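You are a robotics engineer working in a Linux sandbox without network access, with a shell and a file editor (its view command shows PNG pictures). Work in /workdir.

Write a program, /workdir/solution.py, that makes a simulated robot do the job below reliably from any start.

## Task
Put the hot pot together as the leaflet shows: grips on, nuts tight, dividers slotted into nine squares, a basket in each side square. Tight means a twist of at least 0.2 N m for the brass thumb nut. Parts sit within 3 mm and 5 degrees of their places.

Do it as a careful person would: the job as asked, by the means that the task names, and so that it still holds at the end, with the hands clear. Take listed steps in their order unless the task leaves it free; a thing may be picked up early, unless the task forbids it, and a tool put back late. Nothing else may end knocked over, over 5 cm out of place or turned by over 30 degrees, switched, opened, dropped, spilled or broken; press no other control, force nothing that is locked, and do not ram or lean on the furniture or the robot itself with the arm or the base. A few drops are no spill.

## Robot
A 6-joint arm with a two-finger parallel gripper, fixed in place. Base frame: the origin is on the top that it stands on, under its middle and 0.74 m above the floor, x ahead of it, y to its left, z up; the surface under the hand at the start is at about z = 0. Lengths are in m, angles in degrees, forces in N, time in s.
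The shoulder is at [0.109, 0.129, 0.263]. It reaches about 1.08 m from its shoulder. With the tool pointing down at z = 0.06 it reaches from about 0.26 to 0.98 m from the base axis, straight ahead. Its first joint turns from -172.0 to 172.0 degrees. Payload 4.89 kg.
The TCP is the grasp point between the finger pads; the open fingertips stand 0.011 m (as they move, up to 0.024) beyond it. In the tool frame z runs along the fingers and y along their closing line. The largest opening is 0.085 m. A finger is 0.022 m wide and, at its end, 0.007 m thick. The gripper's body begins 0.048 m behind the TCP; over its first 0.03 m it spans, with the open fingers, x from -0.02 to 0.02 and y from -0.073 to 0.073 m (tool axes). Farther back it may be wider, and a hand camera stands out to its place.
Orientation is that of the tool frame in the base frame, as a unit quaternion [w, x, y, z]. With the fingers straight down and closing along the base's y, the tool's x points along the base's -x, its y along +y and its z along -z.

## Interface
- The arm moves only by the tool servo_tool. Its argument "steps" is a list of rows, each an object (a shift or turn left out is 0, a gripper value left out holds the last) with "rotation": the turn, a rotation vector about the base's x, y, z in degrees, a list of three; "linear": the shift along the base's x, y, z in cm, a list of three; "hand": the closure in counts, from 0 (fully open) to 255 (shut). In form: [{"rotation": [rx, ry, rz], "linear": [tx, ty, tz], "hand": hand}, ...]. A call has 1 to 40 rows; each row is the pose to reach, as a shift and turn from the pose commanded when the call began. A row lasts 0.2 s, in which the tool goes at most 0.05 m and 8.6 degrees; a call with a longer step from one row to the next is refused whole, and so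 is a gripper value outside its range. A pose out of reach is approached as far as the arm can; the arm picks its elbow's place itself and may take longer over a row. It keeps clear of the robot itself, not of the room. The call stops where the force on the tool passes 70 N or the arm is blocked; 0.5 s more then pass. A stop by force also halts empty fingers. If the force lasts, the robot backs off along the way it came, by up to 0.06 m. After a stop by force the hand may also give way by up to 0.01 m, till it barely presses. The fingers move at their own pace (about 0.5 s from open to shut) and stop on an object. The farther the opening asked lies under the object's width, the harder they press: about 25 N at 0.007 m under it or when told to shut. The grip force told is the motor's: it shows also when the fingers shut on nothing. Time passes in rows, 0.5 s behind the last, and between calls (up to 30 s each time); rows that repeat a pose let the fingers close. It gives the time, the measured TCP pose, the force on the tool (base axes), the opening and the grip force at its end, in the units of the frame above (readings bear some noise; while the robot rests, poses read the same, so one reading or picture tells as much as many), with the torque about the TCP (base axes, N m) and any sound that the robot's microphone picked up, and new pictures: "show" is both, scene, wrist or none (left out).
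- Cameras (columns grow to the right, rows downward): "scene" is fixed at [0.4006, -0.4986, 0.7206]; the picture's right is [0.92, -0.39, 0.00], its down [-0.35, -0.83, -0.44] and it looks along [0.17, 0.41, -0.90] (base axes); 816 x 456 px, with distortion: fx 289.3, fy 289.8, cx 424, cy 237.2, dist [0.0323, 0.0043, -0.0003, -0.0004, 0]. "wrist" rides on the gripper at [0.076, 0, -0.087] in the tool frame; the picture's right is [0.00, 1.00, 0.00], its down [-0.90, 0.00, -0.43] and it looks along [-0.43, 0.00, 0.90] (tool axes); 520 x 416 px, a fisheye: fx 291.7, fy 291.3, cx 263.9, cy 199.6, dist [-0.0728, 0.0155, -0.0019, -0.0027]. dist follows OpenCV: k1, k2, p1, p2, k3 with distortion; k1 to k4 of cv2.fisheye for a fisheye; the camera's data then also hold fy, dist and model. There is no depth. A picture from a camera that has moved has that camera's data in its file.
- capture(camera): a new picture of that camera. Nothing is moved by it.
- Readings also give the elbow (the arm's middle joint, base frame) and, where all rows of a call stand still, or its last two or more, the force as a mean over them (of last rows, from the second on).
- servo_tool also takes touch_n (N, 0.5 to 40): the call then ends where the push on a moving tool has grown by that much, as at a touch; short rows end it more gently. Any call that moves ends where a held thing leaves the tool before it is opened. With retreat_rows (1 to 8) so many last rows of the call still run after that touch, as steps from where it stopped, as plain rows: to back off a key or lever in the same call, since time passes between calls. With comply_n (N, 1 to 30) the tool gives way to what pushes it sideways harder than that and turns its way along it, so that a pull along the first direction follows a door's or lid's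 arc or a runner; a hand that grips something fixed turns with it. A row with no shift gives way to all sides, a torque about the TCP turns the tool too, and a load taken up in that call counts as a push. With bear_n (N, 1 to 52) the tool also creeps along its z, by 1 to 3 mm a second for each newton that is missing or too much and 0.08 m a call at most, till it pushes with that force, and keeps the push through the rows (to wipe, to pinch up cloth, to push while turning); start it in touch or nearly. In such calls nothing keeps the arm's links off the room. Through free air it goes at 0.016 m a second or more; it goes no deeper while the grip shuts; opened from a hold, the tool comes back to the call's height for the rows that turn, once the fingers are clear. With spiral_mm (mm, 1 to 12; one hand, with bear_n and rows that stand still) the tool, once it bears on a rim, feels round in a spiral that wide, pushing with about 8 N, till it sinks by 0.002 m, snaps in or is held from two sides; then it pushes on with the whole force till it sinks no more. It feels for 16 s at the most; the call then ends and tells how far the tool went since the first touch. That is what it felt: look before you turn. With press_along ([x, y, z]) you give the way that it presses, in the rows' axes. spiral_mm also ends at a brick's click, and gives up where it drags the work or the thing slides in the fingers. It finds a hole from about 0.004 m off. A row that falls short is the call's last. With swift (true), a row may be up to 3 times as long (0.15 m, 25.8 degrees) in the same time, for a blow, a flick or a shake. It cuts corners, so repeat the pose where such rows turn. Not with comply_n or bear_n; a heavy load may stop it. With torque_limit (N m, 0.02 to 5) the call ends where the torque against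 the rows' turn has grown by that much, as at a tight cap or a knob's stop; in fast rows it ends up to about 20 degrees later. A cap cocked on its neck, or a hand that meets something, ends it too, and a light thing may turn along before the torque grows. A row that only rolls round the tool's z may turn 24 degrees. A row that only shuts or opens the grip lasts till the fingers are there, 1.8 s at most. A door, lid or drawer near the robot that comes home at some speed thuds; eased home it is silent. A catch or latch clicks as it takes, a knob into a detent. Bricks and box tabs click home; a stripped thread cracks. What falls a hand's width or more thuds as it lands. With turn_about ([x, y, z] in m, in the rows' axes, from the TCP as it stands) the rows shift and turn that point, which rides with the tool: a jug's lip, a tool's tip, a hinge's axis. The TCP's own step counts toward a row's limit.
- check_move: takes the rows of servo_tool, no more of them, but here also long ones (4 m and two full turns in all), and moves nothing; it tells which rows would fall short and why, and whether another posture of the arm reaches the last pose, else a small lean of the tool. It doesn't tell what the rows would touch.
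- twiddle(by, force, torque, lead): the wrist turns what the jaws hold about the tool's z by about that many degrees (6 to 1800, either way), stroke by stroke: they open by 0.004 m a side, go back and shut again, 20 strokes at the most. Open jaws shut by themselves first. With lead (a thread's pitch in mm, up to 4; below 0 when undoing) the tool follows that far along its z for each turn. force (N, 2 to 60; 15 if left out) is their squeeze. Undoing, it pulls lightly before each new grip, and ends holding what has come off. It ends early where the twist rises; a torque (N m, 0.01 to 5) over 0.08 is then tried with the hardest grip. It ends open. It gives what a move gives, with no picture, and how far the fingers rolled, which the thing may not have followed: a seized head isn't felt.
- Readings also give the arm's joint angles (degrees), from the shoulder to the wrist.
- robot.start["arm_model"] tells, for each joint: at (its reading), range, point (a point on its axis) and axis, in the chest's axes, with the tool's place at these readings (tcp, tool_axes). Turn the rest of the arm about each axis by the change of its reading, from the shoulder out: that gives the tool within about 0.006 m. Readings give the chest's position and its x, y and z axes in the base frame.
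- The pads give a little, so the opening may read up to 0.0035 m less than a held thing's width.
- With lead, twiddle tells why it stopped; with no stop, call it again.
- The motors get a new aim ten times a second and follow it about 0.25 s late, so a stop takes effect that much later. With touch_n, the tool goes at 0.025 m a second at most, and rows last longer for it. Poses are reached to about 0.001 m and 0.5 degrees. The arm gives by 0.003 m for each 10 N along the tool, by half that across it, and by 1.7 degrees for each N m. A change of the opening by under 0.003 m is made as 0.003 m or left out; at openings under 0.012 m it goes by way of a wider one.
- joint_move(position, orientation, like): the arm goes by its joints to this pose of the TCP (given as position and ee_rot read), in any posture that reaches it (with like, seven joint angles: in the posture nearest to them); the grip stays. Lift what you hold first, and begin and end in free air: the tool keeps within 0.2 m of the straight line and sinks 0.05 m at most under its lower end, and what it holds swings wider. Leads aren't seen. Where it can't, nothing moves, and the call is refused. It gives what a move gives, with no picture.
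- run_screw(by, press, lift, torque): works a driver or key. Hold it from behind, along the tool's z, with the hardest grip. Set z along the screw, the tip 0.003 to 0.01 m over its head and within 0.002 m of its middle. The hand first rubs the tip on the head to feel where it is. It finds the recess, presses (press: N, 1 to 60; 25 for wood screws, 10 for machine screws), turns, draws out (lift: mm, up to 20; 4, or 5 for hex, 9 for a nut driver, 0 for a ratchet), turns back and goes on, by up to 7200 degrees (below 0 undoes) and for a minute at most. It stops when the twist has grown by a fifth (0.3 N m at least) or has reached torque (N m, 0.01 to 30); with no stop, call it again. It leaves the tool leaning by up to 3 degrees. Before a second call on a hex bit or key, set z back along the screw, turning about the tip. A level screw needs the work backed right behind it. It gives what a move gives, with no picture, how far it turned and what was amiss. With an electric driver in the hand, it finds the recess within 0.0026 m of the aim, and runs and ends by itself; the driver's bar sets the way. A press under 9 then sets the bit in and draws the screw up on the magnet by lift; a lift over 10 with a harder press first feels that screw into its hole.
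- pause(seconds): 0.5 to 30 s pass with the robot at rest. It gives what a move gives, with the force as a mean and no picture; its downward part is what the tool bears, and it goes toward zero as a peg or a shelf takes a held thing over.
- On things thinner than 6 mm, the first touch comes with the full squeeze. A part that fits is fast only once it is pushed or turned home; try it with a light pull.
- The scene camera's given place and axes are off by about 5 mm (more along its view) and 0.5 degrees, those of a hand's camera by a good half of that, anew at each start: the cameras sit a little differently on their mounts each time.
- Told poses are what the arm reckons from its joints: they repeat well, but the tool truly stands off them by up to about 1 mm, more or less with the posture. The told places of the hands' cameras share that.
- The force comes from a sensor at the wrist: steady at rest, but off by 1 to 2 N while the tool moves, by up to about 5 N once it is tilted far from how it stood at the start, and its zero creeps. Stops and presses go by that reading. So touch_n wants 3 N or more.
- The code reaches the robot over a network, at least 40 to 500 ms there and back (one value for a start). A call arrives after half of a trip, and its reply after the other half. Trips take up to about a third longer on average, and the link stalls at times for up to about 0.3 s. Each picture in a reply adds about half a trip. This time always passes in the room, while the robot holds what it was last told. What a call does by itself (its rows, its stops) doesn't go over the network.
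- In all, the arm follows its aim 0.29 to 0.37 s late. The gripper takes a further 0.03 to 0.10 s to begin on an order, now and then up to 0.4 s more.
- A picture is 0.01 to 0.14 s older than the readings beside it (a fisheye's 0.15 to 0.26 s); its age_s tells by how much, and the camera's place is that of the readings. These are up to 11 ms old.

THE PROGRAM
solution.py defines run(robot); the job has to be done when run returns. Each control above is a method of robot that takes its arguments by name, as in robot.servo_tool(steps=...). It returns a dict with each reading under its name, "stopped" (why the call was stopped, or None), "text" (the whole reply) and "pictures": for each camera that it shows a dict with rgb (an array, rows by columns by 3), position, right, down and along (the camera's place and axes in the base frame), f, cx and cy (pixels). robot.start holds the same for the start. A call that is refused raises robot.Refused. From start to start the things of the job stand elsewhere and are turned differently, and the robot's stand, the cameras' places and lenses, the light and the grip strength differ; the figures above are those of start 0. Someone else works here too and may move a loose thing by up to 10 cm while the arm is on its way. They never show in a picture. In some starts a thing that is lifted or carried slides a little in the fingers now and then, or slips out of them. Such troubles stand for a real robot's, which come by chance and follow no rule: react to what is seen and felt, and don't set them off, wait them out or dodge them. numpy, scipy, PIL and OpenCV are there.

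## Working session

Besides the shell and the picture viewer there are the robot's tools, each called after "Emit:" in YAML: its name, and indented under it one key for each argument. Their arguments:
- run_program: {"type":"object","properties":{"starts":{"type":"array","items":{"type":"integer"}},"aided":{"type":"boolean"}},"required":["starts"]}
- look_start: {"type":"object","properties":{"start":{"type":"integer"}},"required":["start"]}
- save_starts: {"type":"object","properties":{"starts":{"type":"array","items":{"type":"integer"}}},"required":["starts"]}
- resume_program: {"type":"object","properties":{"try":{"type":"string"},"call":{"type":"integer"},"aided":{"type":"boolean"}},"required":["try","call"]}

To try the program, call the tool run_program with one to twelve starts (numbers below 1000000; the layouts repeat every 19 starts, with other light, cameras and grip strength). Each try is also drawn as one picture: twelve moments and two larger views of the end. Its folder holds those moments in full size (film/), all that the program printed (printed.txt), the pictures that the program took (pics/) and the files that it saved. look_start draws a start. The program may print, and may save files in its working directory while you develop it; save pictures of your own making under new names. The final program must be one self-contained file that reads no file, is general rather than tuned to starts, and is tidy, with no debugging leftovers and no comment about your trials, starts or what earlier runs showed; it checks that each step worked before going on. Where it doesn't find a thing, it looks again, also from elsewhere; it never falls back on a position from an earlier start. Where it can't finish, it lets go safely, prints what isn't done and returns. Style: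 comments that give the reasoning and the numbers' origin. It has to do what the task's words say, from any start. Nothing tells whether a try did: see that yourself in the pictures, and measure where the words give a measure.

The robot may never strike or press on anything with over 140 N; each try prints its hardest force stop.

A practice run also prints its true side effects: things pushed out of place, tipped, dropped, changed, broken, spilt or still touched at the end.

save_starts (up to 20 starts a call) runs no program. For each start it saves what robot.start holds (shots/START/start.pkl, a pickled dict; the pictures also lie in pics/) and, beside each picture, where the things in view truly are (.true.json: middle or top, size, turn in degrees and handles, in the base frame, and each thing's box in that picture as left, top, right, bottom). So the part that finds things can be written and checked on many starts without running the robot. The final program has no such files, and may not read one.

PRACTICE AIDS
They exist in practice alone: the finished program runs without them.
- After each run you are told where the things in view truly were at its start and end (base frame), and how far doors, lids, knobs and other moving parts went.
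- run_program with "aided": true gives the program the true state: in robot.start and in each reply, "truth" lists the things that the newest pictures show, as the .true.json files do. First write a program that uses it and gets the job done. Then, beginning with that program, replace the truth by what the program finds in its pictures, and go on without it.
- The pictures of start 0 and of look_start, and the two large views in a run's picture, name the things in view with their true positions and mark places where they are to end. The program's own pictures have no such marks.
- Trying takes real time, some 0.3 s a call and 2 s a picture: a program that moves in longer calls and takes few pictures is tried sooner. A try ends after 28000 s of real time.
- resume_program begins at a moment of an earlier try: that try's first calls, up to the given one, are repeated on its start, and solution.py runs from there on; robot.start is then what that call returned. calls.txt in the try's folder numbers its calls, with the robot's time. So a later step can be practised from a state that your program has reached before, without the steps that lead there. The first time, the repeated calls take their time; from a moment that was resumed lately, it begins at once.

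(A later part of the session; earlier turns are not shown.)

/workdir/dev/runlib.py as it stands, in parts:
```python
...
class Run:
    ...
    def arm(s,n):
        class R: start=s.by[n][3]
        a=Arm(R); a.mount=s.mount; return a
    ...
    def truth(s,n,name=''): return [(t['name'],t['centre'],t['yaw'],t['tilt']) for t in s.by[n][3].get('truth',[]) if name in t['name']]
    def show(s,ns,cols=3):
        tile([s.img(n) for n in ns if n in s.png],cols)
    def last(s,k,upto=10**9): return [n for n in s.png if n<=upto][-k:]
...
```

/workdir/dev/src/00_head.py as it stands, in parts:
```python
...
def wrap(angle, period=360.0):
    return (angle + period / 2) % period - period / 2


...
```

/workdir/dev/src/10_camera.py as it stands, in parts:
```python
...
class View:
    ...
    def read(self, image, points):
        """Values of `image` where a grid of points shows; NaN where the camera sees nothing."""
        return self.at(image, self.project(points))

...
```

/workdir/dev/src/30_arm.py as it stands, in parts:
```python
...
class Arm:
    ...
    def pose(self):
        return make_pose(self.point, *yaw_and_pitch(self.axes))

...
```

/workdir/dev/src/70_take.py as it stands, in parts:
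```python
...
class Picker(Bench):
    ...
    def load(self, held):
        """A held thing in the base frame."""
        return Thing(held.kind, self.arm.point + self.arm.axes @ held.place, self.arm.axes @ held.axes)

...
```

Emit:
run_program:
  starts: [1,2,4,5,6,7,8,9,10,11,12,13]
  aided: true

```text
start 1: the program ran to its end; ended at 1373 s after 410 calls; force stops 0; side effects: dip basket is still touched; picture: runs/018_start1/film.png
truly, at the start (base frame, m): 
truly, at the end (base frame, m): hot pot middle [0.338, -0.551, 0.042], turned -103.0 degrees; divider middle [0.303, -0.543, 0.033], turned -103.0 degrees; divider middle [0.373, -0.559, 0.033], turned 77.0 degrees; divider middle [0.33, -0.586, 0.033], turned -13.0 degrees; divider middle [0.347, -0.515, 0.033], turned -13.0 degrees; dipping basket middle [0.323, -0.621, 0.125], turned 44.0 degrees; dipping basket middle [0.267, -0.534, 0.059], turned 15.0 degrees; dipping basket middle [0.355, -0.479, 0.059], turned -20.0 degrees; dipping basket middle [0.309, -0.946, 0.055], turned -179.0 degrees; wooden grip middle [0.305, -0.694, 0.065], turned 76.0 degrees; wooden grip middle [0.371, -0.41, 0.065], turned 77.0 degrees; brass thumb nut middle [0.371, -0.409, 0.079], turned -8.0 degrees; brass thumb nut middle [0.305, -0.694, 0.079], turned -120.0 degrees; leaflet middle [0.622, -0.431, 0.133], turned -90.0 degrees; divider rack middle [0.27, -0.243, 0.014], turned -88.0 degrees
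a basket: the basket does not go into its place
a basket: the basket does not go into its place
a basket: the basket does not go into its place

start 2: the program ran to its end; ended at 1221 s after 346 calls; force stops 0; side effects: none; picture: runs/018_start2/film.png
truly, at the start (base frame, m): hot pot middle [0.506, -0.242, 0.042], turned 139.0 degrees; divider middle [0.414, 0.172, 0.039], turned 9.0 degrees; divider middle [0.42, 0.133, 0.039], turned 9.0 degrees; divider middle [0.426, 0.093, 0.039], turned 9.0 degrees; divider middle [0.433, 0.054, 0.039], turned 9.0 degrees; dipping basket middle [0.929, -0.562, 0.055], turned 63.0 degrees; dipping basket middle [0.742, -0.217, 0.055], turned 68.0 degrees; dipping basket middle [1.034, -0.293, 0.055], turned 139.0 degrees; dipping basket middle [0.709, -0.469, 0.055], turned -64.0 degrees; wooden grip middle [0.924, -0.305, 0.007], turned -98.0 degrees; wooden grip middle [0.71, -0.337, 0.007], turned 121.0 degrees; brass thumb nut middle [0.799, -0.408, 0.007], turned -180.0 degrees; brass thumb nut middle [0.819, -0.478, 0.007], turned 134.0 degrees; divider rack middle [0.423, 0.113, 0.014], turned -81.0 degrees
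truly, at the end (base frame, m): hot pot middle [0.505, -0.24, 0.042], turned 139.0 degrees; divider middle [0.528, -0.213, 0.033], turned -41.0 degrees; divider middle [0.48, -0.266, 0.033], turned -41.0 degrees; divider middle [0.477, -0.216, 0.033], turned 49.0 degrees; divider middle [0.531, -0.263, 0.033], turned 49.0 degrees; dipping basket middle [0.552, -0.187, 0.059], turned 95.0 degrees; dipping basket middle [0.45, -0.191, 0.059], turned 58.0 degrees; dipping basket middle [0.566, -0.284, 0.059], turned 157.0 degrees; dipping basket middle [0.456, -0.294, 0.059], turned -61.0 degrees; wooden grip middle [0.614, -0.336, 0.065], turned -42.0 degrees; wooden grip middle [0.395, -0.144, 0.065], turned 138.0 degrees; brass thumb nut middle [0.614, -0.337, 0.079], turned 176.0 degrees; brass thumb nut middle [0.395, -0.144, 0.079], turned 128.0 degrees; divider rack middle [0.423, 0.113, 0.014], turned -81.0 degrees; leaflet middle [0.871, -0.036, 0.133], turned -45.0 degrees
a basket: no basket was seen plainly enough to take it

start 4: the program ran to its end; ended at 728 s after 184 calls; force stops 0; side effects: none; picture: runs/018_start4/film.png
truly, at the start (base frame, m): 
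truly, at the end (base frame, m): 
a nut: the nut does not come tight
a nut: it is nowhere to be seen on the table
a nut: a move ended early: out of reach
a nut: it is nowhere to be seen on the table

start 5: the program ran to its end; ended at 735 s after 179 calls; force stops 0; side effects: none; picture: runs/018_start5/film.png
truly, at the start (base frame, m): hot pot middle [0.541, -0.202, 0.042], turned 27.0 degrees; divider middle [0.344, 0.094, 0.039], turned 50.0 degrees; divider middle [0.374, 0.068, 0.039], turned 50.0 degrees; divider middle [0.404, 0.042, 0.039], turned 50.0 degrees; divider middle [0.435, 0.016, 0.039], turned 50.0 degrees; dipping basket middle [0.643, -0.389, 0.055], turned 133.0 degrees; dipping basket middle [0.871, -0.219, 0.055], turned -169.0 degrees; dipping basket middle [0.549, -0.556, 0.055], turned 23.0 degrees; dipping basket middle [0.671, -0.493, 0.055], turned -6.0 degrees; wooden grip middle [0.893, -0.333, 0.007], turned -90.0 degrees; wooden grip middle [0.773, -0.312, 0.007], turned 123.0 degrees; brass thumb nut middle [0.791, -0.522, 0.007], turned -145.0 degrees; brass thumb nut middle [0.692, -0.338, 0.007], turned 13.0 degrees
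truly, at the end (base frame, m): hot pot middle [0.54, -0.201, 0.042], turned 27.0 degrees; divider middle [0.344, 0.094, 0.039], turned 50.0 degrees; divider middle [0.524, -0.168, 0.033], turned 27.0 degrees; divider middle [0.404, 0.042, 0.039], turned 50.0 degrees; divider middle [0.435, 0.016, 0.039], turned 50.0 degrees; dipping basket middle [0.643, -0.389, 0.055], turned 133.0 degrees; dipping basket middle [0.871, -0.219, 0.055], turned -169.0 degrees; dipping basket middle [0.549, -0.556, 0.055], turned 23.0 degrees; dipping basket middle [0.671, -0.493, 0.055], turned -6.0 degrees; wooden grip middle [0.67, -0.134, 0.065], turned 27.0 degrees; wooden grip middle [0.411, -0.268, 0.065], turned -153.0 degrees; brass thumb nut middle [0.67, -0.134, 0.079], turned -129.0 degrees; brass thumb nut middle [0.41, -0.268, 0.079], turned -2.0 degrees; divider rack middle [0.389, 0.055, 0.014], turned -40.0 degrees; leaflet middle [0.741, 0.037, 0.133], turned -46.0 degrees
a divider: the rack holds no divider with its slots up
a divider: the rack holds no divider with its slots up
a divider: the rack holds no divider with its slots up

start 6: the program ran to its end; ended at 1010 s after 322 calls; force stops 0; side effects: none; picture: runs/018_start6/film.png
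truly, at the start (base frame, m): hot pot middle [0.318, -0.536, 0.042], turned -78.0 degrees; divider middle [0.298, -0.181, 0.039], turned 19.0 degrees; divider middle [0.311, -0.218, 0.039], turned 19.0 degrees; divider middle [0.325, -0.256, 0.039], turned 19.0 degrees; divider middle [0.338, -0.294, 0.039], turned 19.0 degrees; dipping basket middle [0.09, -0.549, 0.055], turned -34.0 degrees; dipping basket middle [0.328, -0.817, 0.055], turned -67.0 degrees; dipping basket middle [0.28, -0.935, 0.055], turned -144.0 degrees; dipping basket middle [0.4, -0.945, 0.055], turned 0.0 degrees; wooden grip middle [0.105, -0.729, 0.007], turned 89.0 degrees; wooden grip middle [0.474, -0.826, 0.007], turned 64.0 degrees; brass thumb nut middle [0.206, -0.965, 0.007], turned -5.0 degrees; brass thumb nut middle [0.036, -0.797, 0.007], turned 76.0 degrees
truly, at the end (base frame, m): hot pot middle [0.318, -0.535, 0.042], turned -78.0 degrees; divider middle [0.283, -0.543, 0.033], turned -78.0 degrees; divider middle [0.354, -0.528, 0.033], turned -78.0 degrees; divider middle [0.311, -0.5, 0.033], turned 12.0 degrees; divider middle [0.325, -0.571, 0.033], turned 12.0 degrees; dipping basket middle [0.246, -0.55, 0.059], turned -22.0 degrees; dipping basket middle [0.304, -0.462, 0.059], turned -55.0 degrees; dipping basket middle [0.333, -0.607, 0.059], turned -132.0 degrees; dipping basket middle [0.4, -0.945, 0.055], turned 0.0 degrees; wooden grip middle [0.289, -0.392, 0.065], turned 101.0 degrees; wooden grip middle [0.348, -0.678, 0.065], turned 102.0 degrees; brass thumb nut middle [0.348, -0.678, 0.079], turned -2.0 degrees; brass thumb nut middle [0.288, -0.392, 0.079], turned 94.0 degrees; leaflet middle [0.593, -0.556, 0.133], turned -94.0 degrees
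a basket: the arm has no free way there
a basket: the arm has no free way there
a basket: the arm has no free way there

start 7: the program ran to its end; ended at 940 s after 272 calls; force stops 0; side effects: none; picture: runs/018_start7/film.png
truly, at the start (base frame, m): hot pot middle [0.269, 0.568, 0.042], turned 19.0 degrees; divider middle [0.337, 0.202, 0.039], turned -156.0 degrees; divider middle [0.321, 0.239, 0.039], turned -156.0 degrees; divider middle [0.304, 0.276, 0.039], turned -156.0 degrees; divider middle [0.288, 0.312, 0.039], turned -156.0 degrees; dipping basket middle [0.195, 0.868, 0.055], turned -129.0 degrees; dipping basket middle [0.314, 0.803, 0.055], turned 118.0 degrees; dipping basket middle [0.214, 0.774, 0.055], turned 93.0 degrees; dipping basket middle [0.297, 0.95, 0.055], turned 38.0 degrees; wooden grip middle [0.032, 0.87, 0.007], turned -113.0 degrees; wooden grip middle [0.056, 0.982, 0.007], turned 168.0 degrees; brass thumb nut middle [-0.057, 0.833, 0.007], turned 29.0 degrees; brass thumb nut middle [0.114, 0.803, 0.007], turned -71.0 degrees; leaflet middle [-0.063, 0.545, 0.133], turned 96.0 degrees
truly, at the end (base frame, m): hot pot middle [0.268, 0.566, 0.042], turned 19.0 degrees; divider middle [0.281, 0.532, 0.033], turned -160.0 degrees; divider middle [0.257, 0.6, 0.033], turned -161.0 degrees; divider middle [0.302, 0.578, 0.033], turned -71.0 degrees; divider middle [0.235, 0.554, 0.033], turned -70.0 degrees; dipping basket middle [0.195, 0.866, 0.055], turned -134.0 degrees; dipping basket middle [0.314, 0.803, 0.055], turned 118.0 degrees; dipping basket middle [0.214, 0.774, 0.055], turned 93.0 degrees; dipping basket middle [0.297, 0.95, 0.055], turned 38.0 degrees; wooden grip middle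 [0.407, 0.615, 0.065], turned -161.0 degrees; wooden grip middle [0.131, 0.518, 0.065], turned -161.0 degrees; brass thumb nut middle [0.131, 0.518, 0.079], turned 15.0 degrees; brass thumb nut middle [0.406, 0.615, 0.079], turned -112.0 degrees; leaflet middle [-0.063, 0.545, 0.133], turned 96.0 degrees
a divider: no dividers were seen in the rack
a divider: no dividers were seen in the rack
a basket: a move ended early: stopped in row 5: the held thing left the tool; the commanded pose is now the measured one

start 8: the program ran to its end; ended at 1085 s after 332 calls; force stops 0; side effects: none; picture: runs/018_start8/film.png
truly, at the start (base frame, m): hot pot middle [0.515, -0.179, 0.042], turned 40.0 degrees; divider middle [0.358, 0.134, 0.039], turned 52.0 degrees; divider middle [0.389, 0.109, 0.039], turned 52.0 degrees; divider middle [0.421, 0.085, 0.039], turned 52.0 degrees; divider middle [0.452, 0.06, 0.039], turned 52.0 degrees; dipping basket middle [0.715, -0.346, 0.055], turned -134.0 degrees; dipping basket middle [0.803, -0.453, 0.055], turned -124.0 degrees; dipping basket middle [0.575, -0.417, 0.055], turned -144.0 degrees; dipping basket middle [0.915, -0.454, 0.055], turned 145.0 degrees; wooden grip middle [0.747, -0.244, 0.007], turned -55.0 degrees; wooden grip middle [0.863, -0.352, 0.007], turned 44.0 degrees; brass thumb nut middle [0.902, -0.294, 0.007], turned -161.0 degrees; brass thumb nut middle [0.802, -0.168, 0.007], turned -60.0 degrees
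truly, at the end (base frame, m): hot pot middle [0.514, -0.177, 0.042], turned 40.0 degrees; divider middle [0.537, -0.204, 0.033], turned 40.0 degrees; divider middle [0.491, -0.149, 0.033], turned 40.0 degrees; divider middle [0.542, -0.154, 0.033], turned -50.0 degrees; divider middle [0.487, -0.2, 0.033], turned 130.0 degrees; dipping basket middle [0.467, -0.121, 0.059], turned -125.0 degrees; dipping basket middle [0.571, -0.13, 0.059], turned -115.0 degrees; dipping basket middle [0.457, -0.224, 0.059], turned -136.0 degrees; dipping basket middle [0.561, -0.235, 0.059], turned 154.0 degrees; wooden grip middle [0.627, -0.083, 0.065], turned 39.0 degrees; wooden grip middle [0.401, -0.27, 0.065], turned 40.0 degrees; brass thumb nut middle [0.626, -0.084, 0.079], turned -161.0 degrees; brass thumb nut middle [0.402, -0.27, 0.079], turned -79.0 degrees; divider rack middle [0.405, 0.097, 0.014], turned -38.0 degrees; leaflet middle [0.824, 0.024, 0.133], turned -45.0 degrees

start 9: the program ran to its end; ended at 1110 s after 293 calls; force stops 0; side effects: none; picture: runs/018_start9/film.png
truly, at the start (base frame, m): hot pot middle [0.532, -0.15, 0.042], turned -40.0 degrees; divider middle [0.316, 0.155, 0.039], turned 43.0 degrees; divider middle [0.344, 0.126, 0.039], turned 43.0 degrees; divider middle [0.371, 0.097, 0.039], turned 43.0 degrees; divider middle [0.399, 0.068, 0.039], turned 43.0 degrees; dipping basket middle [0.74, -0.397, 0.055], turned -170.0 degrees; dipping basket middle [0.671, -0.476, 0.055], turned -138.0 degrees; dipping basket middle [0.974, -0.349, 0.055], turned 170.0 degrees; dipping basket middle [0.816, -0.457, 0.055], turned 142.0 degrees; wooden grip middle [0.408, -0.305, 0.007], turned -92.0 degrees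; wooden grip middle [0.651, -0.333, 0.007], turned 131.0 degrees; brass thumb nut middle [0.752, -0.231, 0.007], turned 129.0 degrees; brass thumb nut middle [0.938, -0.476, 0.007], turned -110.0 degrees
truly, at the end (base frame, m): hot pot middle [0.535, -0.138, 0.042], turned -42.0 degrees; divider middle [0.559, -0.111, 0.033], turned -42.0 degrees; divider middle [0.511, -0.165, 0.033], turned -42.0 degrees; divider middle [0.508, -0.114, 0.033], turned 49.0 degrees; divider middle [0.399, 0.07, 0.039], turned 44.0 degrees; dipping basket middle [0.74, -0.397, 0.055], turned -170.0 degrees; dipping basket middle [0.671, -0.476, 0.055], turned -138.0 degrees; dipping basket middle [0.974, -0.349, 0.055], turned 170.0 degrees; dipping basket middle [0.816, -0.457, 0.055], turned 142.0 degrees; wooden grip middle [0.427, -0.039, 0.065], turned -42.0 degrees; wooden grip middle [0.643, -0.235, 0.065], turned 138.0 degrees; brass thumb nut middle [0.427, -0.04, 0.079], turned 124.0 degrees; brass thumb nut middle [0.643, -0.236, 0.079], turned -120.0 degrees; divider rack middle [0.357, 0.112, 0.014], turned -47.0 degrees; leaflet middle [0.744, 0.002, 0.133], turned -46.0 degrees
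a divider: the divider does not go into its place
a divider: a move ended early: stopped in row 5: the held thing left the tool; the commanded pose is now the measured one

start 10: the program ran to its end; ended at 404 s after 115 calls; force stops 0; side effects: none; picture: runs/018_start10/film.png
truly, at the start (base frame, m): hot pot middle [0.564, -0.165, 0.042], turned -117.0 degrees; divider middle [0.327, 0.089, 0.039], turned 83.0 degrees; divider middle [0.366, 0.085, 0.039], turned 83.0 degrees; divider middle [0.406, 0.08, 0.039], turned 83.0 degrees; divider middle [0.446, 0.075, 0.039], turned 83.0 degrees; dipping basket middle [0.598, -0.507, 0.055], turned -2.0 degrees; dipping basket middle [0.762, -0.635, 0.055], turned -25.0 degrees; dipping basket middle [0.921, -0.305, 0.055], turned 56.0 degrees; dipping basket middle [0.731, -0.294, 0.055], turned -20.0 degrees; wooden grip middle [0.82, -0.244, 0.007], turned -172.0 degrees; wooden grip middle [0.714, -0.439, 0.007], turned 34.0 degrees; brass thumb nut middle [1.004, -0.384, 0.007], turned -78.0 degrees; brass thumb nut middle [0.843, -0.343, 0.007], turned -155.0 degrees
truly, at the end (base frame, m): hot pot middle [0.565, -0.166, 0.042], turned -115.0 degrees; divider middle [0.327, 0.089, 0.039], turned 83.0 degrees; divider middle [0.366, 0.085, 0.039], turned 83.0 degrees; divider middle [0.406, 0.08, 0.039], turned 83.0 degrees; divider middle [0.446, 0.075, 0.039], turned 83.0 degrees; dipping basket middle [0.598, -0.507, 0.055], turned -2.0 degrees; dipping basket middle [0.762, -0.635, 0.055], turned -25.0 degrees; dipping basket middle [0.921, -0.305, 0.055], turned 56.0 degrees; dipping basket middle [0.729, -0.298, 0.055], turned -18.0 degrees; wooden grip middle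 [0.628, -0.034, 0.065], turned -115.0 degrees; wooden grip middle [0.504, -0.297, 0.065], turned 64.0 degrees; brass thumb nut middle [0.736, -0.251, 0.007], turned 123.0 degrees; brass thumb nut middle [0.628, -0.034, 0.079], turned -145.0 degrees; leaflet middle [0.882, -0.034, 0.133], turned -46.0 degrees
a nut: a move ended early: stopped in row 12: the held thing left the tool; the commanded pose is now the measured one

start 11: the program ran to its end; ended at 176 s after 83 calls; force stops 0; side effects: pot grip is still touched; picture: runs/018_start11/film.png
truly, at the start (base frame, m): hot pot middle [0.561, -0.169, 0.042], turned 59.0 degrees; divider middle [0.328, 0.05, 0.039], turned 53.0 degrees; divider middle [0.36, 0.026, 0.039], turned 53.0 degrees; divider middle [0.392, 0.002, 0.039], turned 53.0 degrees; divider middle [0.424, -0.022, 0.039], turned 53.0 degrees; dipping basket middle [0.718, -0.611, 0.055], turned -124.0 degrees; dipping basket middle [0.793, -0.442, 0.055], turned 141.0 degrees; dipping basket middle [0.81, -0.301, 0.055], turned -34.0 degrees; dipping basket middle [0.588, -0.446, 0.055], turned -49.0 degrees; wooden grip middle [0.981, -0.302, 0.007], turned -32.0 degrees; wooden grip middle [0.871, -0.363, 0.007], turned 175.0 degrees; brass thumb nut middle [0.866, -0.465, 0.007], turned 89.0 degrees; brass thumb nut middle [0.648, -0.347, 0.007], turned 48.0 degrees
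truly, at the end (base frame, m): hot pot middle [0.561, -0.169, 0.042], turned 59.0 degrees; divider middle [0.328, 0.05, 0.039], turned 53.0 degrees; divider middle [0.36, 0.026, 0.039], turned 53.0 degrees; divider middle [0.392, 0.002, 0.039], turned 53.0 degrees; divider middle [0.424, -0.022, 0.039], turned 53.0 degrees; dipping basket middle [0.718, -0.611, 0.055], turned -124.0 degrees; dipping basket middle [0.793, -0.442, 0.055], turned 141.0 degrees; dipping basket middle [0.81, -0.301, 0.055], turned -34.0 degrees; dipping basket middle [0.588, -0.446, 0.055], turned -49.0 degrees; wooden grip middle [0.594, -0.114, 0.184], turned -121.0 degrees; wooden grip middle [0.637, -0.044, 0.065], turned -121.0 degrees; brass thumb nut middle [0.866, -0.465, 0.007], turned 89.0 degrees; brass thumb nut middle [0.648, -0.347, 0.007], turned 48.0 degrees; leaflet middle [0.82, -0.005, 0.133], turned -46.0 degrees; divider rack middle [0.376, 0.014, 0.014], turned -37.0 degrees
a grip: the pot is not where it was
a grip: the pot is not where it was
a grip: the pot is not where it was

start 12: the program ran to its end; ended at 847 s after 234 calls; force stops 0; side effects: none; picture: runs/018_start12/film.png
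truly, at the start (base frame, m): 
truly, at the end (base frame, m): hot pot middle [0.297, -0.409, 0.042], turned 16.0 degrees; divider middle [0.287, -0.374, 0.033], turned 16.0 degrees; divider middle [0.307, -0.443, 0.033], turned 16.0 degrees; divider middle [0.332, -0.398, 0.033], turned -74.0 degrees; divider middle [0.365, -0.206, 0.039], turned 3.0 degrees; dipping basket middle [0.253, -0.637, 0.055], turned 22.0 degrees; dipping basket middle [0.128, -0.712, 0.055], turned 165.0 degrees; dipping basket middle [0.415, -0.909, 0.055], turned 44.0 degrees; dipping basket middle [0.432, -0.631, 0.055], turned 34.0 degrees; wooden grip middle [0.156, -0.448, 0.065], turned -164.0 degrees; wooden grip middle [0.437, -0.369, 0.065], turned 16.0 degrees; brass thumb nut middle [0.156, -0.449, 0.079], turned -86.0 degrees; brass thumb nut middle [0.437, -0.369, 0.079], turned 128.0 degrees; divider rack middle [0.362, -0.146, 0.014], turned -87.0 degrees; leaflet middle [0.611, -0.457, 0.133], turned -92.0 degrees
a divider: no dividers were seen in the rack
a divider: no dividers were seen in the rack
a divider: no dividers were seen in the rack

start 13: the program ran to its end; ended at 17 s after 12 calls; force stops 0; side effects: none; picture: runs/018_start13/film.png
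truly, at the start (base frame, m): hot pot middle [0.309, -0.487, 0.042], turned -175.0 degrees; divider middle [0.261, -0.105, 0.039], turned 24.0 degrees; divider middle [0.277, -0.142, 0.039], turned 24.0 degrees; divider middle [0.294, -0.178, 0.039], turned 24.0 degrees; divider middle [0.31, -0.215, 0.039], turned 24.0 degrees; dipping basket middle [0.287, -0.782, 0.055], turned 91.0 degrees; dipping basket middle [0.149, -0.704, 0.055], turned -44.0 degrees; dipping basket middle [0.297, -0.683, 0.055], turned 116.0 degrees; dipping basket middle [0.388, -0.908, 0.055], turned -175.0 degrees; wooden grip middle [0.195, -0.841, 0.007], turned 37.0 degrees; wooden grip middle [0.492, -0.836, 0.007], turned -4.0 degrees; brass thumb nut middle [0.484, -0.716, 0.007], turned 93.0 degrees; brass thumb nut middle [0.39, -0.679, 0.007], turned 154.0 degrees
truly, at the end (base frame, m): hot pot middle [0.309, -0.487, 0.042], turned -175.0 degrees; divider middle [0.261, -0.105, 0.039], turned 24.0 degrees; divider middle [0.277, -0.142, 0.039], turned 24.0 degrees; divider middle [0.294, -0.178, 0.039], turned 24.0 degrees; divider middle [0.31, -0.215, 0.039], turned 24.0 degrees; dipping basket middle [0.287, -0.782, 0.055], turned 91.0 degrees; dipping basket middle [0.149, -0.704, 0.055], turned -44.0 degrees; dipping basket middle [0.297, -0.683, 0.055], turned 116.0 degrees; dipping basket middle [0.388, -0.908, 0.055], turned -175.0 degrees; wooden grip middle [0.195, -0.841, 0.007], turned 37.0 degrees; wooden grip middle [0.492, -0.836, 0.007], turned -4.0 degrees; brass thumb nut middle [0.484, -0.716, 0.007], turned 93.0 degrees; brass thumb nut middle [0.39, -0.679, 0.007], turned 154.0 degrees
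the survey: the arm has no free way there
the survey: the arm has no free way there
the survey: the arm has no free way there
```

```bash
cd /workdir; for s in 1 2 4 5 6 7 8 9 10 12; do echo "-- $s"; grep twiddle runs/018_start$s/log.txt | grep -v STOP | sed -E 's/the twist at the wrist rose to the torque asked for/TQ/; s/fingers rolled/r/; s/\(\(\(.*//' | awk '{printf "%s %s %s %s %s %s | ", $5, $7, $8,$9,$10,$12} END {print ""}'; grep -m1 'grasp nut' runs/018_start$s/log.txt | cut -c1-10 >/dev/null; python3 - <<EOF
import pickle
c=pickle.load(open('runs/018_start$s/calls.pkl','rb'))
print('grip', max(x[3].get('grip_force',0) for x in c))
EOF
done
```

```text
-- 1
103. (r: 940.0 strokes: 6)  | 102.1 (r: 540.0 strokes: 4)  | 101.2 (r: 540.0 strokes: 4)  | 100.9 (r: 133.0 strokes: 3 TQ) | 100.9 (r: 0.0 strokes: 2 TQ) | 103.6 (r: 940.0 strokes: 6)  | 102.8 (r: 540.0 strokes: 4)  | 101.9 (r: 540.0 strokes: 4)  | 101.9 (r: 127.0 strokes: 3 TQ) | 101.9 (r: 0.0 strokes: 2 TQ) | 
grip 35.5
-- 2
103.4 (r: 970.0 strokes: 6)  | 102.9 (r: 540.0 strokes: 4)  | 102.4 (r: 540.0 strokes: 4)  | -65.35] 450.0 strokes: 8)   | 82.94] 431.0 strokes: 7 stopped:  | 80.75] 1.0 strokes: 2 stopped:  | 103.8 (r: 1170.0 strokes: 7)  | 103.6 (r: 540.0 strokes: 4)  | -52.87] 459.0 strokes: 5 stopped:  | -22.61] 141.0 strokes: 4 stopped:  | 
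grip 27.6
-- 4
102.6 (r: 1020.0 strokes: 7)  | 102.2 (r: 540.0 strokes: 4)  | 101.4 (r: 540.0 strokes: 4)  | -44.16] 38.0 strokes: 2 stopped: () | 100.9 (r: 540.0 strokes: 5)  | 100.1 (r: 540.0 strokes: 6)  | -46.56] 0.0 strokes: 2 stopped: () | -48.05] 0.0 strokes: 2 stopped: () | 
grip 24.6
-- 5
104.3 (r: 950.0 strokes: 6)  | 103.2 (r: 540.0 strokes: 4)  | 102.7 (r: 540.0 strokes: 4)  | -80.76] 129.0 strokes: 3 stopped:  | -83.84] 1.0 strokes: 2 stopped:  | 103. (r: 1100.0 strokes: 7)  | 102.6 (r: 540.0 strokes: 4)  | 100.4 (r: 485.0 strokes: 5 TQ) | 100.5 (r: 0.0 strokes: 2 TQ) | 
grip 36.3
-- 6
102.8 (r: 960.0 strokes: 6)  | 102.5 (r: 540.0 strokes: 4)  | 100.9 (r: 540.0 strokes: 4)  | 101.1 (r: 128.0 strokes: 3 TQ) | 101.1 (r: 0.0 strokes: 2 TQ) | 104.1 (r: 920.0 strokes: 6)  | 103.2 (r: 540.0 strokes: 4)  | 102.5 (r: 540.0 strokes: 4)  | 102. (r: 129.0 strokes: 3 TQ) | 102.1 (r: 0.0 strokes: 2 TQ) | 
grip 30.5
-- 7
104. (r: 1100.0 strokes: 7)  | 103.1 (r: 540.0 strokes: 4)  | -34.55] 483.0 strokes: 5 stopped:  | -37.09] 0.0 strokes: 2 stopped:  | -80.1] 1000.0 strokes: 7)   | -80.35] 540.0 strokes: 4)   | -80.43] 540.0 strokes: 4)   | 7.34] 85.0 strokes: 3 stopped:  | 0.69] 0.0 strokes: 2 stopped:  | 
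grip 43.5
-- 8
104. (r: 960.0 strokes: 6)  | 103.7 (r: 540.0 strokes: 4)  | 103.5 (r: 540.0 strokes: 4)  | -57.75] 105.0 strokes: 3 stopped:  | -60.42] 0.0 strokes: 2 stopped:  | 105.5 (r: 1010.0 strokes: 7)  | 104.9 (r: 540.0 strokes: 4)  | 104.5 (r: 540.0 strokes: 4)  | 104.5 (r: 81.0 strokes: 3 TQ) | -33.83] 107.0 strokes: 4 stopped:  | 
grip 32.6
-- 9
103.8 (r: 910.0 strokes: 6)  | 103.4 (r: 540.0 strokes: 4)  | 102.4 (r: 540.0 strokes: 4)  | 101.6 (r: 127.0 strokes: 3 TQ) | 101.7 (r: 0.0 strokes: 2 TQ) | 102.6 (r: 1210.0 strokes: 7)  | 101.8 (r: 540.0 strokes: 4)  | -11.71] 407.0 strokes: 5 stopped:  | -13.78] 0.0 strokes: 2 stopped:  | 
grip 38.4
-- 10
103.1 (r: 980.0 strokes: 6)  | 102.7 (r: 540.0 strokes: 4)  | 101.9 (r: 540.0 strokes: 4)  | -37.09] 106.0 strokes: 3 stopped:  | -39.73] 0.0 strokes: 2 stopped:  | 
grip 43.5
-- 12
104.8 (r: 1160.0 strokes: 7)  | 105.2 (r: 540.0 strokes: 4)  | -97.55] 459.0 strokes: 5 stopped: () | -98.6] 0.0 strokes: 2 stopped: () | 103.5 (r: 970.0 strokes: 6)  | 102.5 (r: 540.0 strokes: 4)  | 101.5 (r: 540.0 strokes: 4)  | 101.5 (r: 104.0 strokes: 3 TQ) | 101.5 (r: 0.0 strokes: 2 TQ) | 
grip 37.3
```

```bash
cd /workdir; grep -E 'twiddle|lowered|grasp' runs/018_start4/log.txt | tail -14 | cut -c1-330; echo; grep twiddle runs/018_start12/log.txt | grep -v STOP | cut -c1-300 | head -4; echo; grep twiddle runs/018_start2/log.txt | grep -v STOP| cut -c1-300
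```

```text
[95 302.7] twiddle [ 102.2  -223.79] (fingers rolled: 540.0 strokes: 4) ()
[96 342.1] twiddle [ 101.4  -223.79] (fingers rolled: 540.0 strokes: 4) ()
[97 364.8]   STOP twiddle the twist at the wrist rose to the torque asked for (0.3125 -0.3486 0.1012) (-0.7 -0.1 0) 0.0387
[97 364.8] twiddle [101.2  -44.16] (fingers rolled: 38.0 strokes: 2 stopped: the twist at the wrist rose to the torque asked for) ()
[98 408.3] twiddle [ 100.9 -223.9] (fingers rolled: 540.0 strokes: 5) ()
[99 463.3] twiddle [ 100.1  -227.39] (fingers rolled: 540.0 strokes: 6) ()
[111 487.2] grasp nut[184.9,-912.4,-0.0 yaw 0.00 tilt 0.0,0.0] 105 -15 0.0255 [   0.18   -0.91    0.03 -255.38  -15.19]
[122 507.8] lowered 4.809 (-1.1 1.1 0)
[123 509.1] lowered 4.609 (-0.4 1.4 0.8)
[130 539.6] grasp nut[312.0,-346.8,77.5 yaw -225.15 tilt 0.0,0.0] 0 0 0.0253 [   0.31   -0.35    0.11 -225.03    0.02]
[131 560.1]   STOP twiddle the twist at the wrist rose to the torque asked for (0.3129 -0.348 0.1067) (-0.5 0.6 0.6) 0.0387
[131 560.1] twiddle [106.7  -46.56] (fingers rolled: 0.0 strokes: 2 stopped: the twist at the wrist rose to the torque asked for) ()
[132 572.6]   STOP twiddle the twist at the wrist rose to the torque asked for (0.3128 -0.3479 0.1066) (-0.2 0.4 0.4) 0.0387
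[132 572.6] twiddle [106.6  -48.05] (fingers rolled: 0.0 strokes: 2 stopped: the twist at the wrist rose to the torque asked for) ()

[94 269.6] twiddle [ 104.8  -214.08] (fingers rolled: 1160.0 strokes: 7) ()
[95 308.6] twiddle [ 105.2 -214.3] (fingers rolled: 540.0 strokes: 4) ()
[96 354.5] twiddle [103.5  -97.55] (fingers rolled: 459.0 strokes: 5 stopped: the twist at the wrist rose to the torque asked for) ()
[97 366.1] twiddle [103.4 -98.6] (fingers rolled: 0.0 strokes: 2 stopped: the twist at the wrist rose to the torque asked for) ()

[96 253.7] twiddle [ 103.4  -200.63] (fingers rolled: 970.0 strokes: 6) (((0.799 -0.408 0.007) -180) ((0.394 -0.147 0.082) -112))
[97 292.5] twiddle [ 102.9  -200.87] (fingers rolled: 540.0 strokes: 4) (((0.799 -0.408 0.007) -180) ((0.394 -0.146 0.081) 67))
[98 331.9] twiddle [ 102.4  -200.87] (fingers rolled: 540.0 strokes: 4) (((0.799 -0.408 0.007) -180) ((0.394 -0.146 0.079) -113))
[99 395.8] twiddle [101.5  -65.35] (fingers rolled: 450.0 strokes: 8) (((0.799 -0.408 0.007) -180) ((0.394 -0.146 0.079) 130))
[100 450.2] twiddle [102.5   82.94] (fingers rolled: 431.0 strokes: 7 stopped: the twist at the wrist rose to the torque asked for) (((0.799 -0.408 0.007) -180) ((0.395 -0.144 0.079) 128))
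[101 461.6] twiddle [102.7   80.75] (fingers rolled: 1.0 strokes: 2 stopped: the twist at the wrist rose to the torque asked for) (((0.799 -0.408 0.007) -180) ((0.394 -0.144 0.079) 128))
[125 568.6] twiddle [ 103.8  -191.26] (fingers rolled: 1170.0 strokes: 7) (((0.614 -0.336 0.082) 94) ((0.394 -0.144 0.079) 128))
[126 607.4] twiddle [ 103.6  -191.37] (fingers rolled: 540.0 strokes: 4) (((0.614 -0.336 0.08) -86) ((0.395 -0.144 0.079) 128))
[127 653.4] twiddle [102.8  -52.87] (fingers rolled: 459.0 strokes: 5 stopped: the twist at the wrist rose to the torque asked for) (((0.614 -0.336 0.079) 177) ((0.395 -0.144 0.079) 128))
[128 679.3] twiddle [102.5  -22.61] (fingers rolled: 141.0 strokes: 4 stopped: the twist at the wrist rose to the torque asked for) (((0.614 -0.337 0.079) 176) ((0.395 -0.144 0.079) 128))
```

```bash
cd /workdir; awk '/== a basket/{c++} c>=3' runs/018_start1/log.txt | grep -v 'spot\|rack rack' | head -32 | cut -c1-210
```

```text
[284 966.6] == a basket
[289 975.6] hover basket[115.2,-630.0,0.0 yaw 15.00 tilt 0.0,-0.0] 0.7692 [ 0.1913 -0.7537  0.0063]
[295 987.9] grasp basket[115.2,-630.0,0.0 yaw 0.00 tilt 0.0,0.0] 15 0 0.0157 [ 0.12 -0.63  0.11 15.06 -0.2 ]
[296 989.1] load basket [-0.0932  0.5475 -0.0033] 0.001527 0.8088
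[299 995.3] pot pot with two grips[338.0,-550.2,-0.0 yaw 76.92 tilt 0.0,-0.0] 0.96 [-0.0079 -0.3064 -0.0403]
[299 995.3] load basket [0.7034 0.1984 0.0003] -0.0002809 0.1618
[299 995.3] SLID
[299 995.3] load basket [0.6145 0.2064 0.0773] -0.01914 0.1618
[301 998.8] load basket [4.75 0.16 0.  ] -0.0005111 0.06944
[301 998.8] SLID
[301 998.8] load basket [-1.4201  0.2778  0.869 ] -3.679 0.1571
[302 1007.0]   STOP servo_tool stopped in row 37: touch (0.321 -0.6226 0.116) (-0.1 -0.1 0.7) 0.0157
[302 1007.0] lowered 6.605 (-0.1 -0.1 0.7)
[303 1008.4]   STOP servo_tool stopped in row 4: touch (0.3208 -0.6225 0.116) (0.3 -0.1 0.7) 0.0157
[303 1008.4] lowered 6.605 (0.3 -0.1 0.7)
[304 1025.8] spiral [2.44 0.78 6.4 ] (the tool went since the first touch: [0.0018, 0.001, 0.0])
[305 1027.2]   STOP servo_tool stopped in row 4: touch (0.3225 -0.6219 0.1158) (-0.2 -0.2 0.1) 0.0157
[305 1027.2] lowered 6.405 (-0.2 -0.2 0.1)
[308 1032.4] pot pot with two grips[338.3,-549.7,-0.0 yaw 76.81 tilt 0.0,-0.0] 0.9592 [ 0.3395  0.513  -0.0018]
[308 1032.4] load basket [ 8.63  0.52 -0.  ] -0.0002177 0.06757
[308 1032.4] SLID
[308 1032.4] load basket [-1.88 -0.2   1.48] -4.594 0.2059
[310 1036.0] load basket [ 5.77  0.25 -0.  ] -0.0001385 0.06849
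[310 1036.0] SLID
[310 1036.0] load basket [-1.2025 -0.2786  1.2367] -4.258 0.1493
[315 1050.4]   STOP servo_tool stopped in row 36: touch (0.3205 -0.6215 0.1186) (-0.2 -0.4 0.3) 0.0157
[315 1050.4] lowered 9.205 (-0.2 -0.4 0.3)
[316 1051.7]   STOP servo_tool stopped in row 3: touch (0.3205 -0.6215 0.1186) (0 -0.4 0.5) 0.0157
[316 1051.7] lowered 9.205 (0 -0.4 0.5)
[317 1069.1] spiral [2.04 0.63 9.2 ] (the tool went since the first touch: [0.002, 0.0005, 0.0])
[318 1070.4]   STOP servo_tool stopped in row 3: touch (0.3223 -0.6216 0.1186) (-0.2 0.1 0.4) 0.0157
[318 1070.4] lowered 9.205 (-0.2 0.1 0.4)
```

```bash
cd /workdir; cat > /tmp/a.py <<'EOF'
exec(open('/workdir/dev/runlib.py').read())
r=Run('018_start1')
for n in [296,299,301,308,310,319,322,324]:
    if n in r.by:
        a=r.arm(n); T=[t for t in r.truth(n,'basket')]
        if T:
            t=min(T,key=lambda t:np.hypot(*(np.array(t[1])-a.point)[:2]))
            print(n,((np.array(t[1])-a.point)@a.axes*1e3).round(1),t[2:],a.pose[3:].round(1))
r.show([296,299,301,308,310,r.last(1)[0]])
EOF
python3 /tmp/a.py
```

```text
296 [-0.6  0.2 50.4] (28.0, 1) [15.1 -0.2]
299 [-1.  -0.7 50.5] (45.0, 1) [31.9 -0. ]
301 [-1.  -1.1 57.3] (43.0, 0) [31.9  0. ]
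308 [-1.2 -0.5 59.9] (43.0, 0) [31.9  0.1]
310 [-1.1 -0.5 59.5] (43.0, 1) [31.4 -0.2]
319 [-0.5 -0.1 59.1] (43.0, 0) [31.8  0.2]
322 [-1.  -0.5 60.1] (43.0, 0) [31.8  0.2]
324 [-0.5 -0.2 60. ] (43.0, 0) [31.8  0.1]
```

View /workdir/v/a.png

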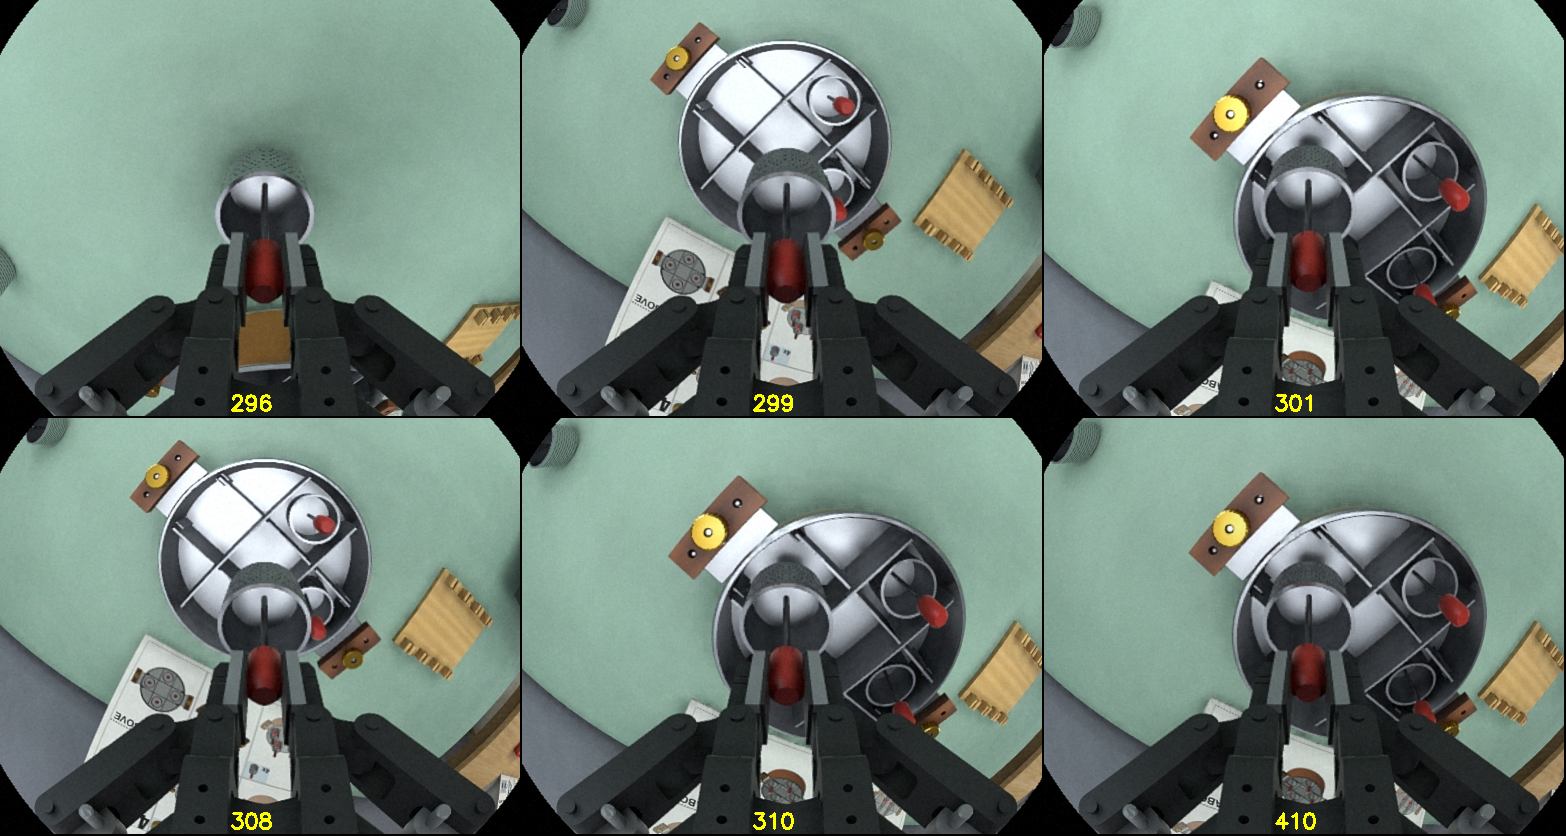

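```bash
cd /workdir; cat > dev/slides.py <<'EOF'
exec(open('/workdir/dev/runlib.py').read())
NAMES={'grip':'grip','nut':'nut','basket':'basket','divider':'divider'}
for run in sorted(sum([glob.glob(f'/workdir/runs/{p}_*') for p in sys.argv[1:]],[])):
    r=Run(os.path.basename(run)); L=open(run+'/log.txt').read().split('\n')
    gr=[(int(l[1:].split()[0]),l.split('grasp ')[1].split('[')[0]) for l in L if '] grasp ' in l]
    for n0,kind in gr:
        seq=[]; w=r.by[n0][3]['opening']
        for n in range(n0+1,max(r.by)+1):
            c=r.by[n]
            if c[1]=='twiddle' or any('hand' in s for s in c[2].get('steps',[])): break
            if 'left the tool' in (c[3].get('stopped') or ''):
                seq.append((n,'DROP',np.round(c[3]['position'],3),round(c[3]['clock']-r.by[n0][3]['clock'],1),r.arm(n).pose[4].round())); break
            if n in r.png:
                a=r.arm(n); T=[t for t in r.truth(n,kind) if 'rack' not in t[0]]
                if not T: continue
                t=min(T,key=lambda t:np.linalg.norm(np.array(t[1])-a.point))
                seq.append((n,((np.array(t[1])-a.point)@a.axes*1e3).round(1),t[3],round(wrap(t[2]-a.pose[3])),a.pose[4].round()))
        P=[s[1] for s in seq if not isinstance(s[1],str)]
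        if (seq and isinstance(seq[-1][1],str)) or (P and np.abs(np.array(P)-P[0]).max()>1.9) or any(not isinstance(s[1],str) and s[2]>2 for s in seq):
            print(r.run,kind,n0,*seq[:6],sep=' ')
EOF
python3 dev/slides.py 016 018 | sed 's/np.float64//g; s/array//g' | cut -c1-420
```

```text
016_start0 grip 59 (60, ([ 0.6,  0.5, 21.1]), 0, 90, (0.0)) (63, ([ 0.3,  0.6, 20.9]), 0, 90, (0.0)) (64, 'DROP', ([ 0.434, -0.308,  0.144]), 10.5, (0.0))
016_start3 divider 219 (222, ([-4.7, -0.5, 27.9]), 180, 0, (-20.0)) (224, ([-3.7, -0.5, 27.9]), 180, 0, (-20.0))
016_start3 divider 243 (246, ([-5.1,  0.1, 28.3]), 179, 0, (-20.0)) (248, ([-5.9,  0.1, 28.4]), 180, 0, (-20.0))
016_start3 basket 339 (340, ([-19.9,  -0.1,  44.9]), 0, 125, (-30.0)) (343, ([-19.5,   0.2,  44.6]), 0, 125, (-30.0)) (345, ([-20. ,  -0.1,  45.2]), 4, 125, (-34.0))
018_start1 divider 195 (198, ([-7.2,  0.1, 27.7]), 180, 0, (-20.0)) (200, ([-7.7, -0.7, 27.4]), 180, 0, (-20.0))
018_start1 divider 219 (222, ([-7.4, -0.5, 27.9]), 180, 0, (-20.0)) (224, ([-6.8, -0. , 28. ]), 180, 0, (-20.0))
018_start1 basket 295 (296, ([-0.6,  0.2, 50.4]), 1, 13, (-0.0)) (299, ([-1. , -0.7, 50.5]), 1, 13, (-0.0)) (301, ([-1. , -1.1, 57.3]), 0, 11, (0.0)) (308, ([-1.2, -0.5, 59.9]), 0, 11, (0.0)) (310, ([-1.1, -0.5, 59.5]), 1, 12, (-0.0)) (321, ([-1.1, -0.6, 59.3]), 0, 11, (-0.0))
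018_start10 grip 36 (37, ([ 0.2, -0.9, 20.9]), 0, -90, (0.0)) (40, ([ 1.9, -0.5, 24.9]), 0, -90, (0.0)) (42, ([ 0.5, -1. , 26.5]), 0, -90, (-0.0))
018_start10 nut 111 (112, ([-5. ,  1.5, 24.7]), 1, 117, (-30.0)) (114, 'DROP', ([ 0.662, -0.23 ,  0.186]), 5.9, (-30.0))
018_start11 grip 35 (36, ([ 2. ,  1. , 21.3]), 0, -89, (0.0)) (39, ([-0.1,  0.6, 24.2]), 0, -90, (-0.0)) (41, ([-0.2,  0.9, 23.7]), 0, -90, (-0.0))
018_start11 grip 60 (61, ([ 3. ,  2.4, 24.7]), 0, 0, (30.0)) (64, ([ 3.7, -0.3, 23.3]), 0, 0, (30.0)) (66, ([ 3.5, -0.1, 24.5]), 0, 0, (30.0)) (68, ([ 3.5,  0.2, 24.3]), 0, 1, (30.0)) (69, ([ 3.5,  0.2, 24.3]), 0, 1, (30.0)) (71, ([ 3.4,  0.2, 24.3]), 0, 0, (30.0))
018_start12 divider 183 (186, ([-7.1,  0.2, 27. ]), 180, 0, (-20.0)) (188, ([-7.1,  0.3, 26.9]), 180, 0, (-20.0))
018_start2 divider 188 (191, ([-5.8, -0.6, 27.4]), 180, 0, (-20.0)) (193, ([-6.1, -0. , 27.7]), 180, 0, (-20.0))
018_start2 divider 212 (215, ([-6. , -0.2, 27.4]), 180, 0, (-20.0)) (217, ([-6. , -0.6, 27.4]), 180, 0, (-20.0))
018_start6 divider 200 (203, ([-6.6, -0. , 28.4]), 179, 0, (-20.0)) (205, ([-6. , -0. , 28.8]), 180, 0, (-20.0))
018_start6 divider 227 (230, ([-7.3, -0. , 28.2]), 180, 0, (-20.0)) (232, ([-7.4, -0.3, 28.3]), 180, 0, (-20.0))
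018_start7 grip 60 (61, ([ 2.7,  0.5, 25.4]), 0, 90, (30.0)) (64, ([ 3.9,  0.8, 27.3]), 2, 90, (30.0)) (66, ([ 3.7, -0.1, 27.9]), 0, 91, (32.0))
018_start7 divider 196 (199, ([-5.6, -0.1, 27.4]), 180, -180, (-20.0)) (201, ([-5.5,  0.5, 28.1]), 180, 180, (-20.0))
018_start7 divider 246 (249, ([-6.3, -0.4, 27.4]), 180, 180, (-20.0)) (251, ([-5.9,  0.4, 27.9]), 180, -180, (-20.0))
018_start7 basket 269 (270, ([-1.5, -0.2, 50.5]), 0, 21, (-0.0)) (271, 'DROP', ([0.196, 0.867, 0.204]), 2.8, (-0.0))
018_start8 divider 193 (196, ([-6. , -0.5, 28.6]), 180, 0, (-20.0)) (198, ([-6.6,  0.3, 28.2]), 180, 1, (-20.0))
018_start8 divider 220 (223, ([-6.2,  0. , 27.1]), 179, -180, (-20.0)) (225, ([-5.6, -0.1, 27.9]), 180, -180, (-20.0))
018_start9 divider 212 (215, ([-7.5, -0.1, 33.8]), 180, 0, (-20.0)) (217, ([-8. ,  0.4, 33.3]), 179, 0, (-20.0)) (228, ([-7.4, -0.4, 32.4]), 179, 0, (-20.0)) (230, ([-7.8,  0. , 32.5]), 179, 0, (-20.0)) (241, ([-7.9, -0.1, 31.5]), 179, 0, (-20.0)) (243, ([-7. , -0.1, 31. ]), 179, 0, (-20.0))
018_start9 divider 291 (292, 'DROP', ([0.401, 0.073, 0.171]), 1.7, (-20.0))
```

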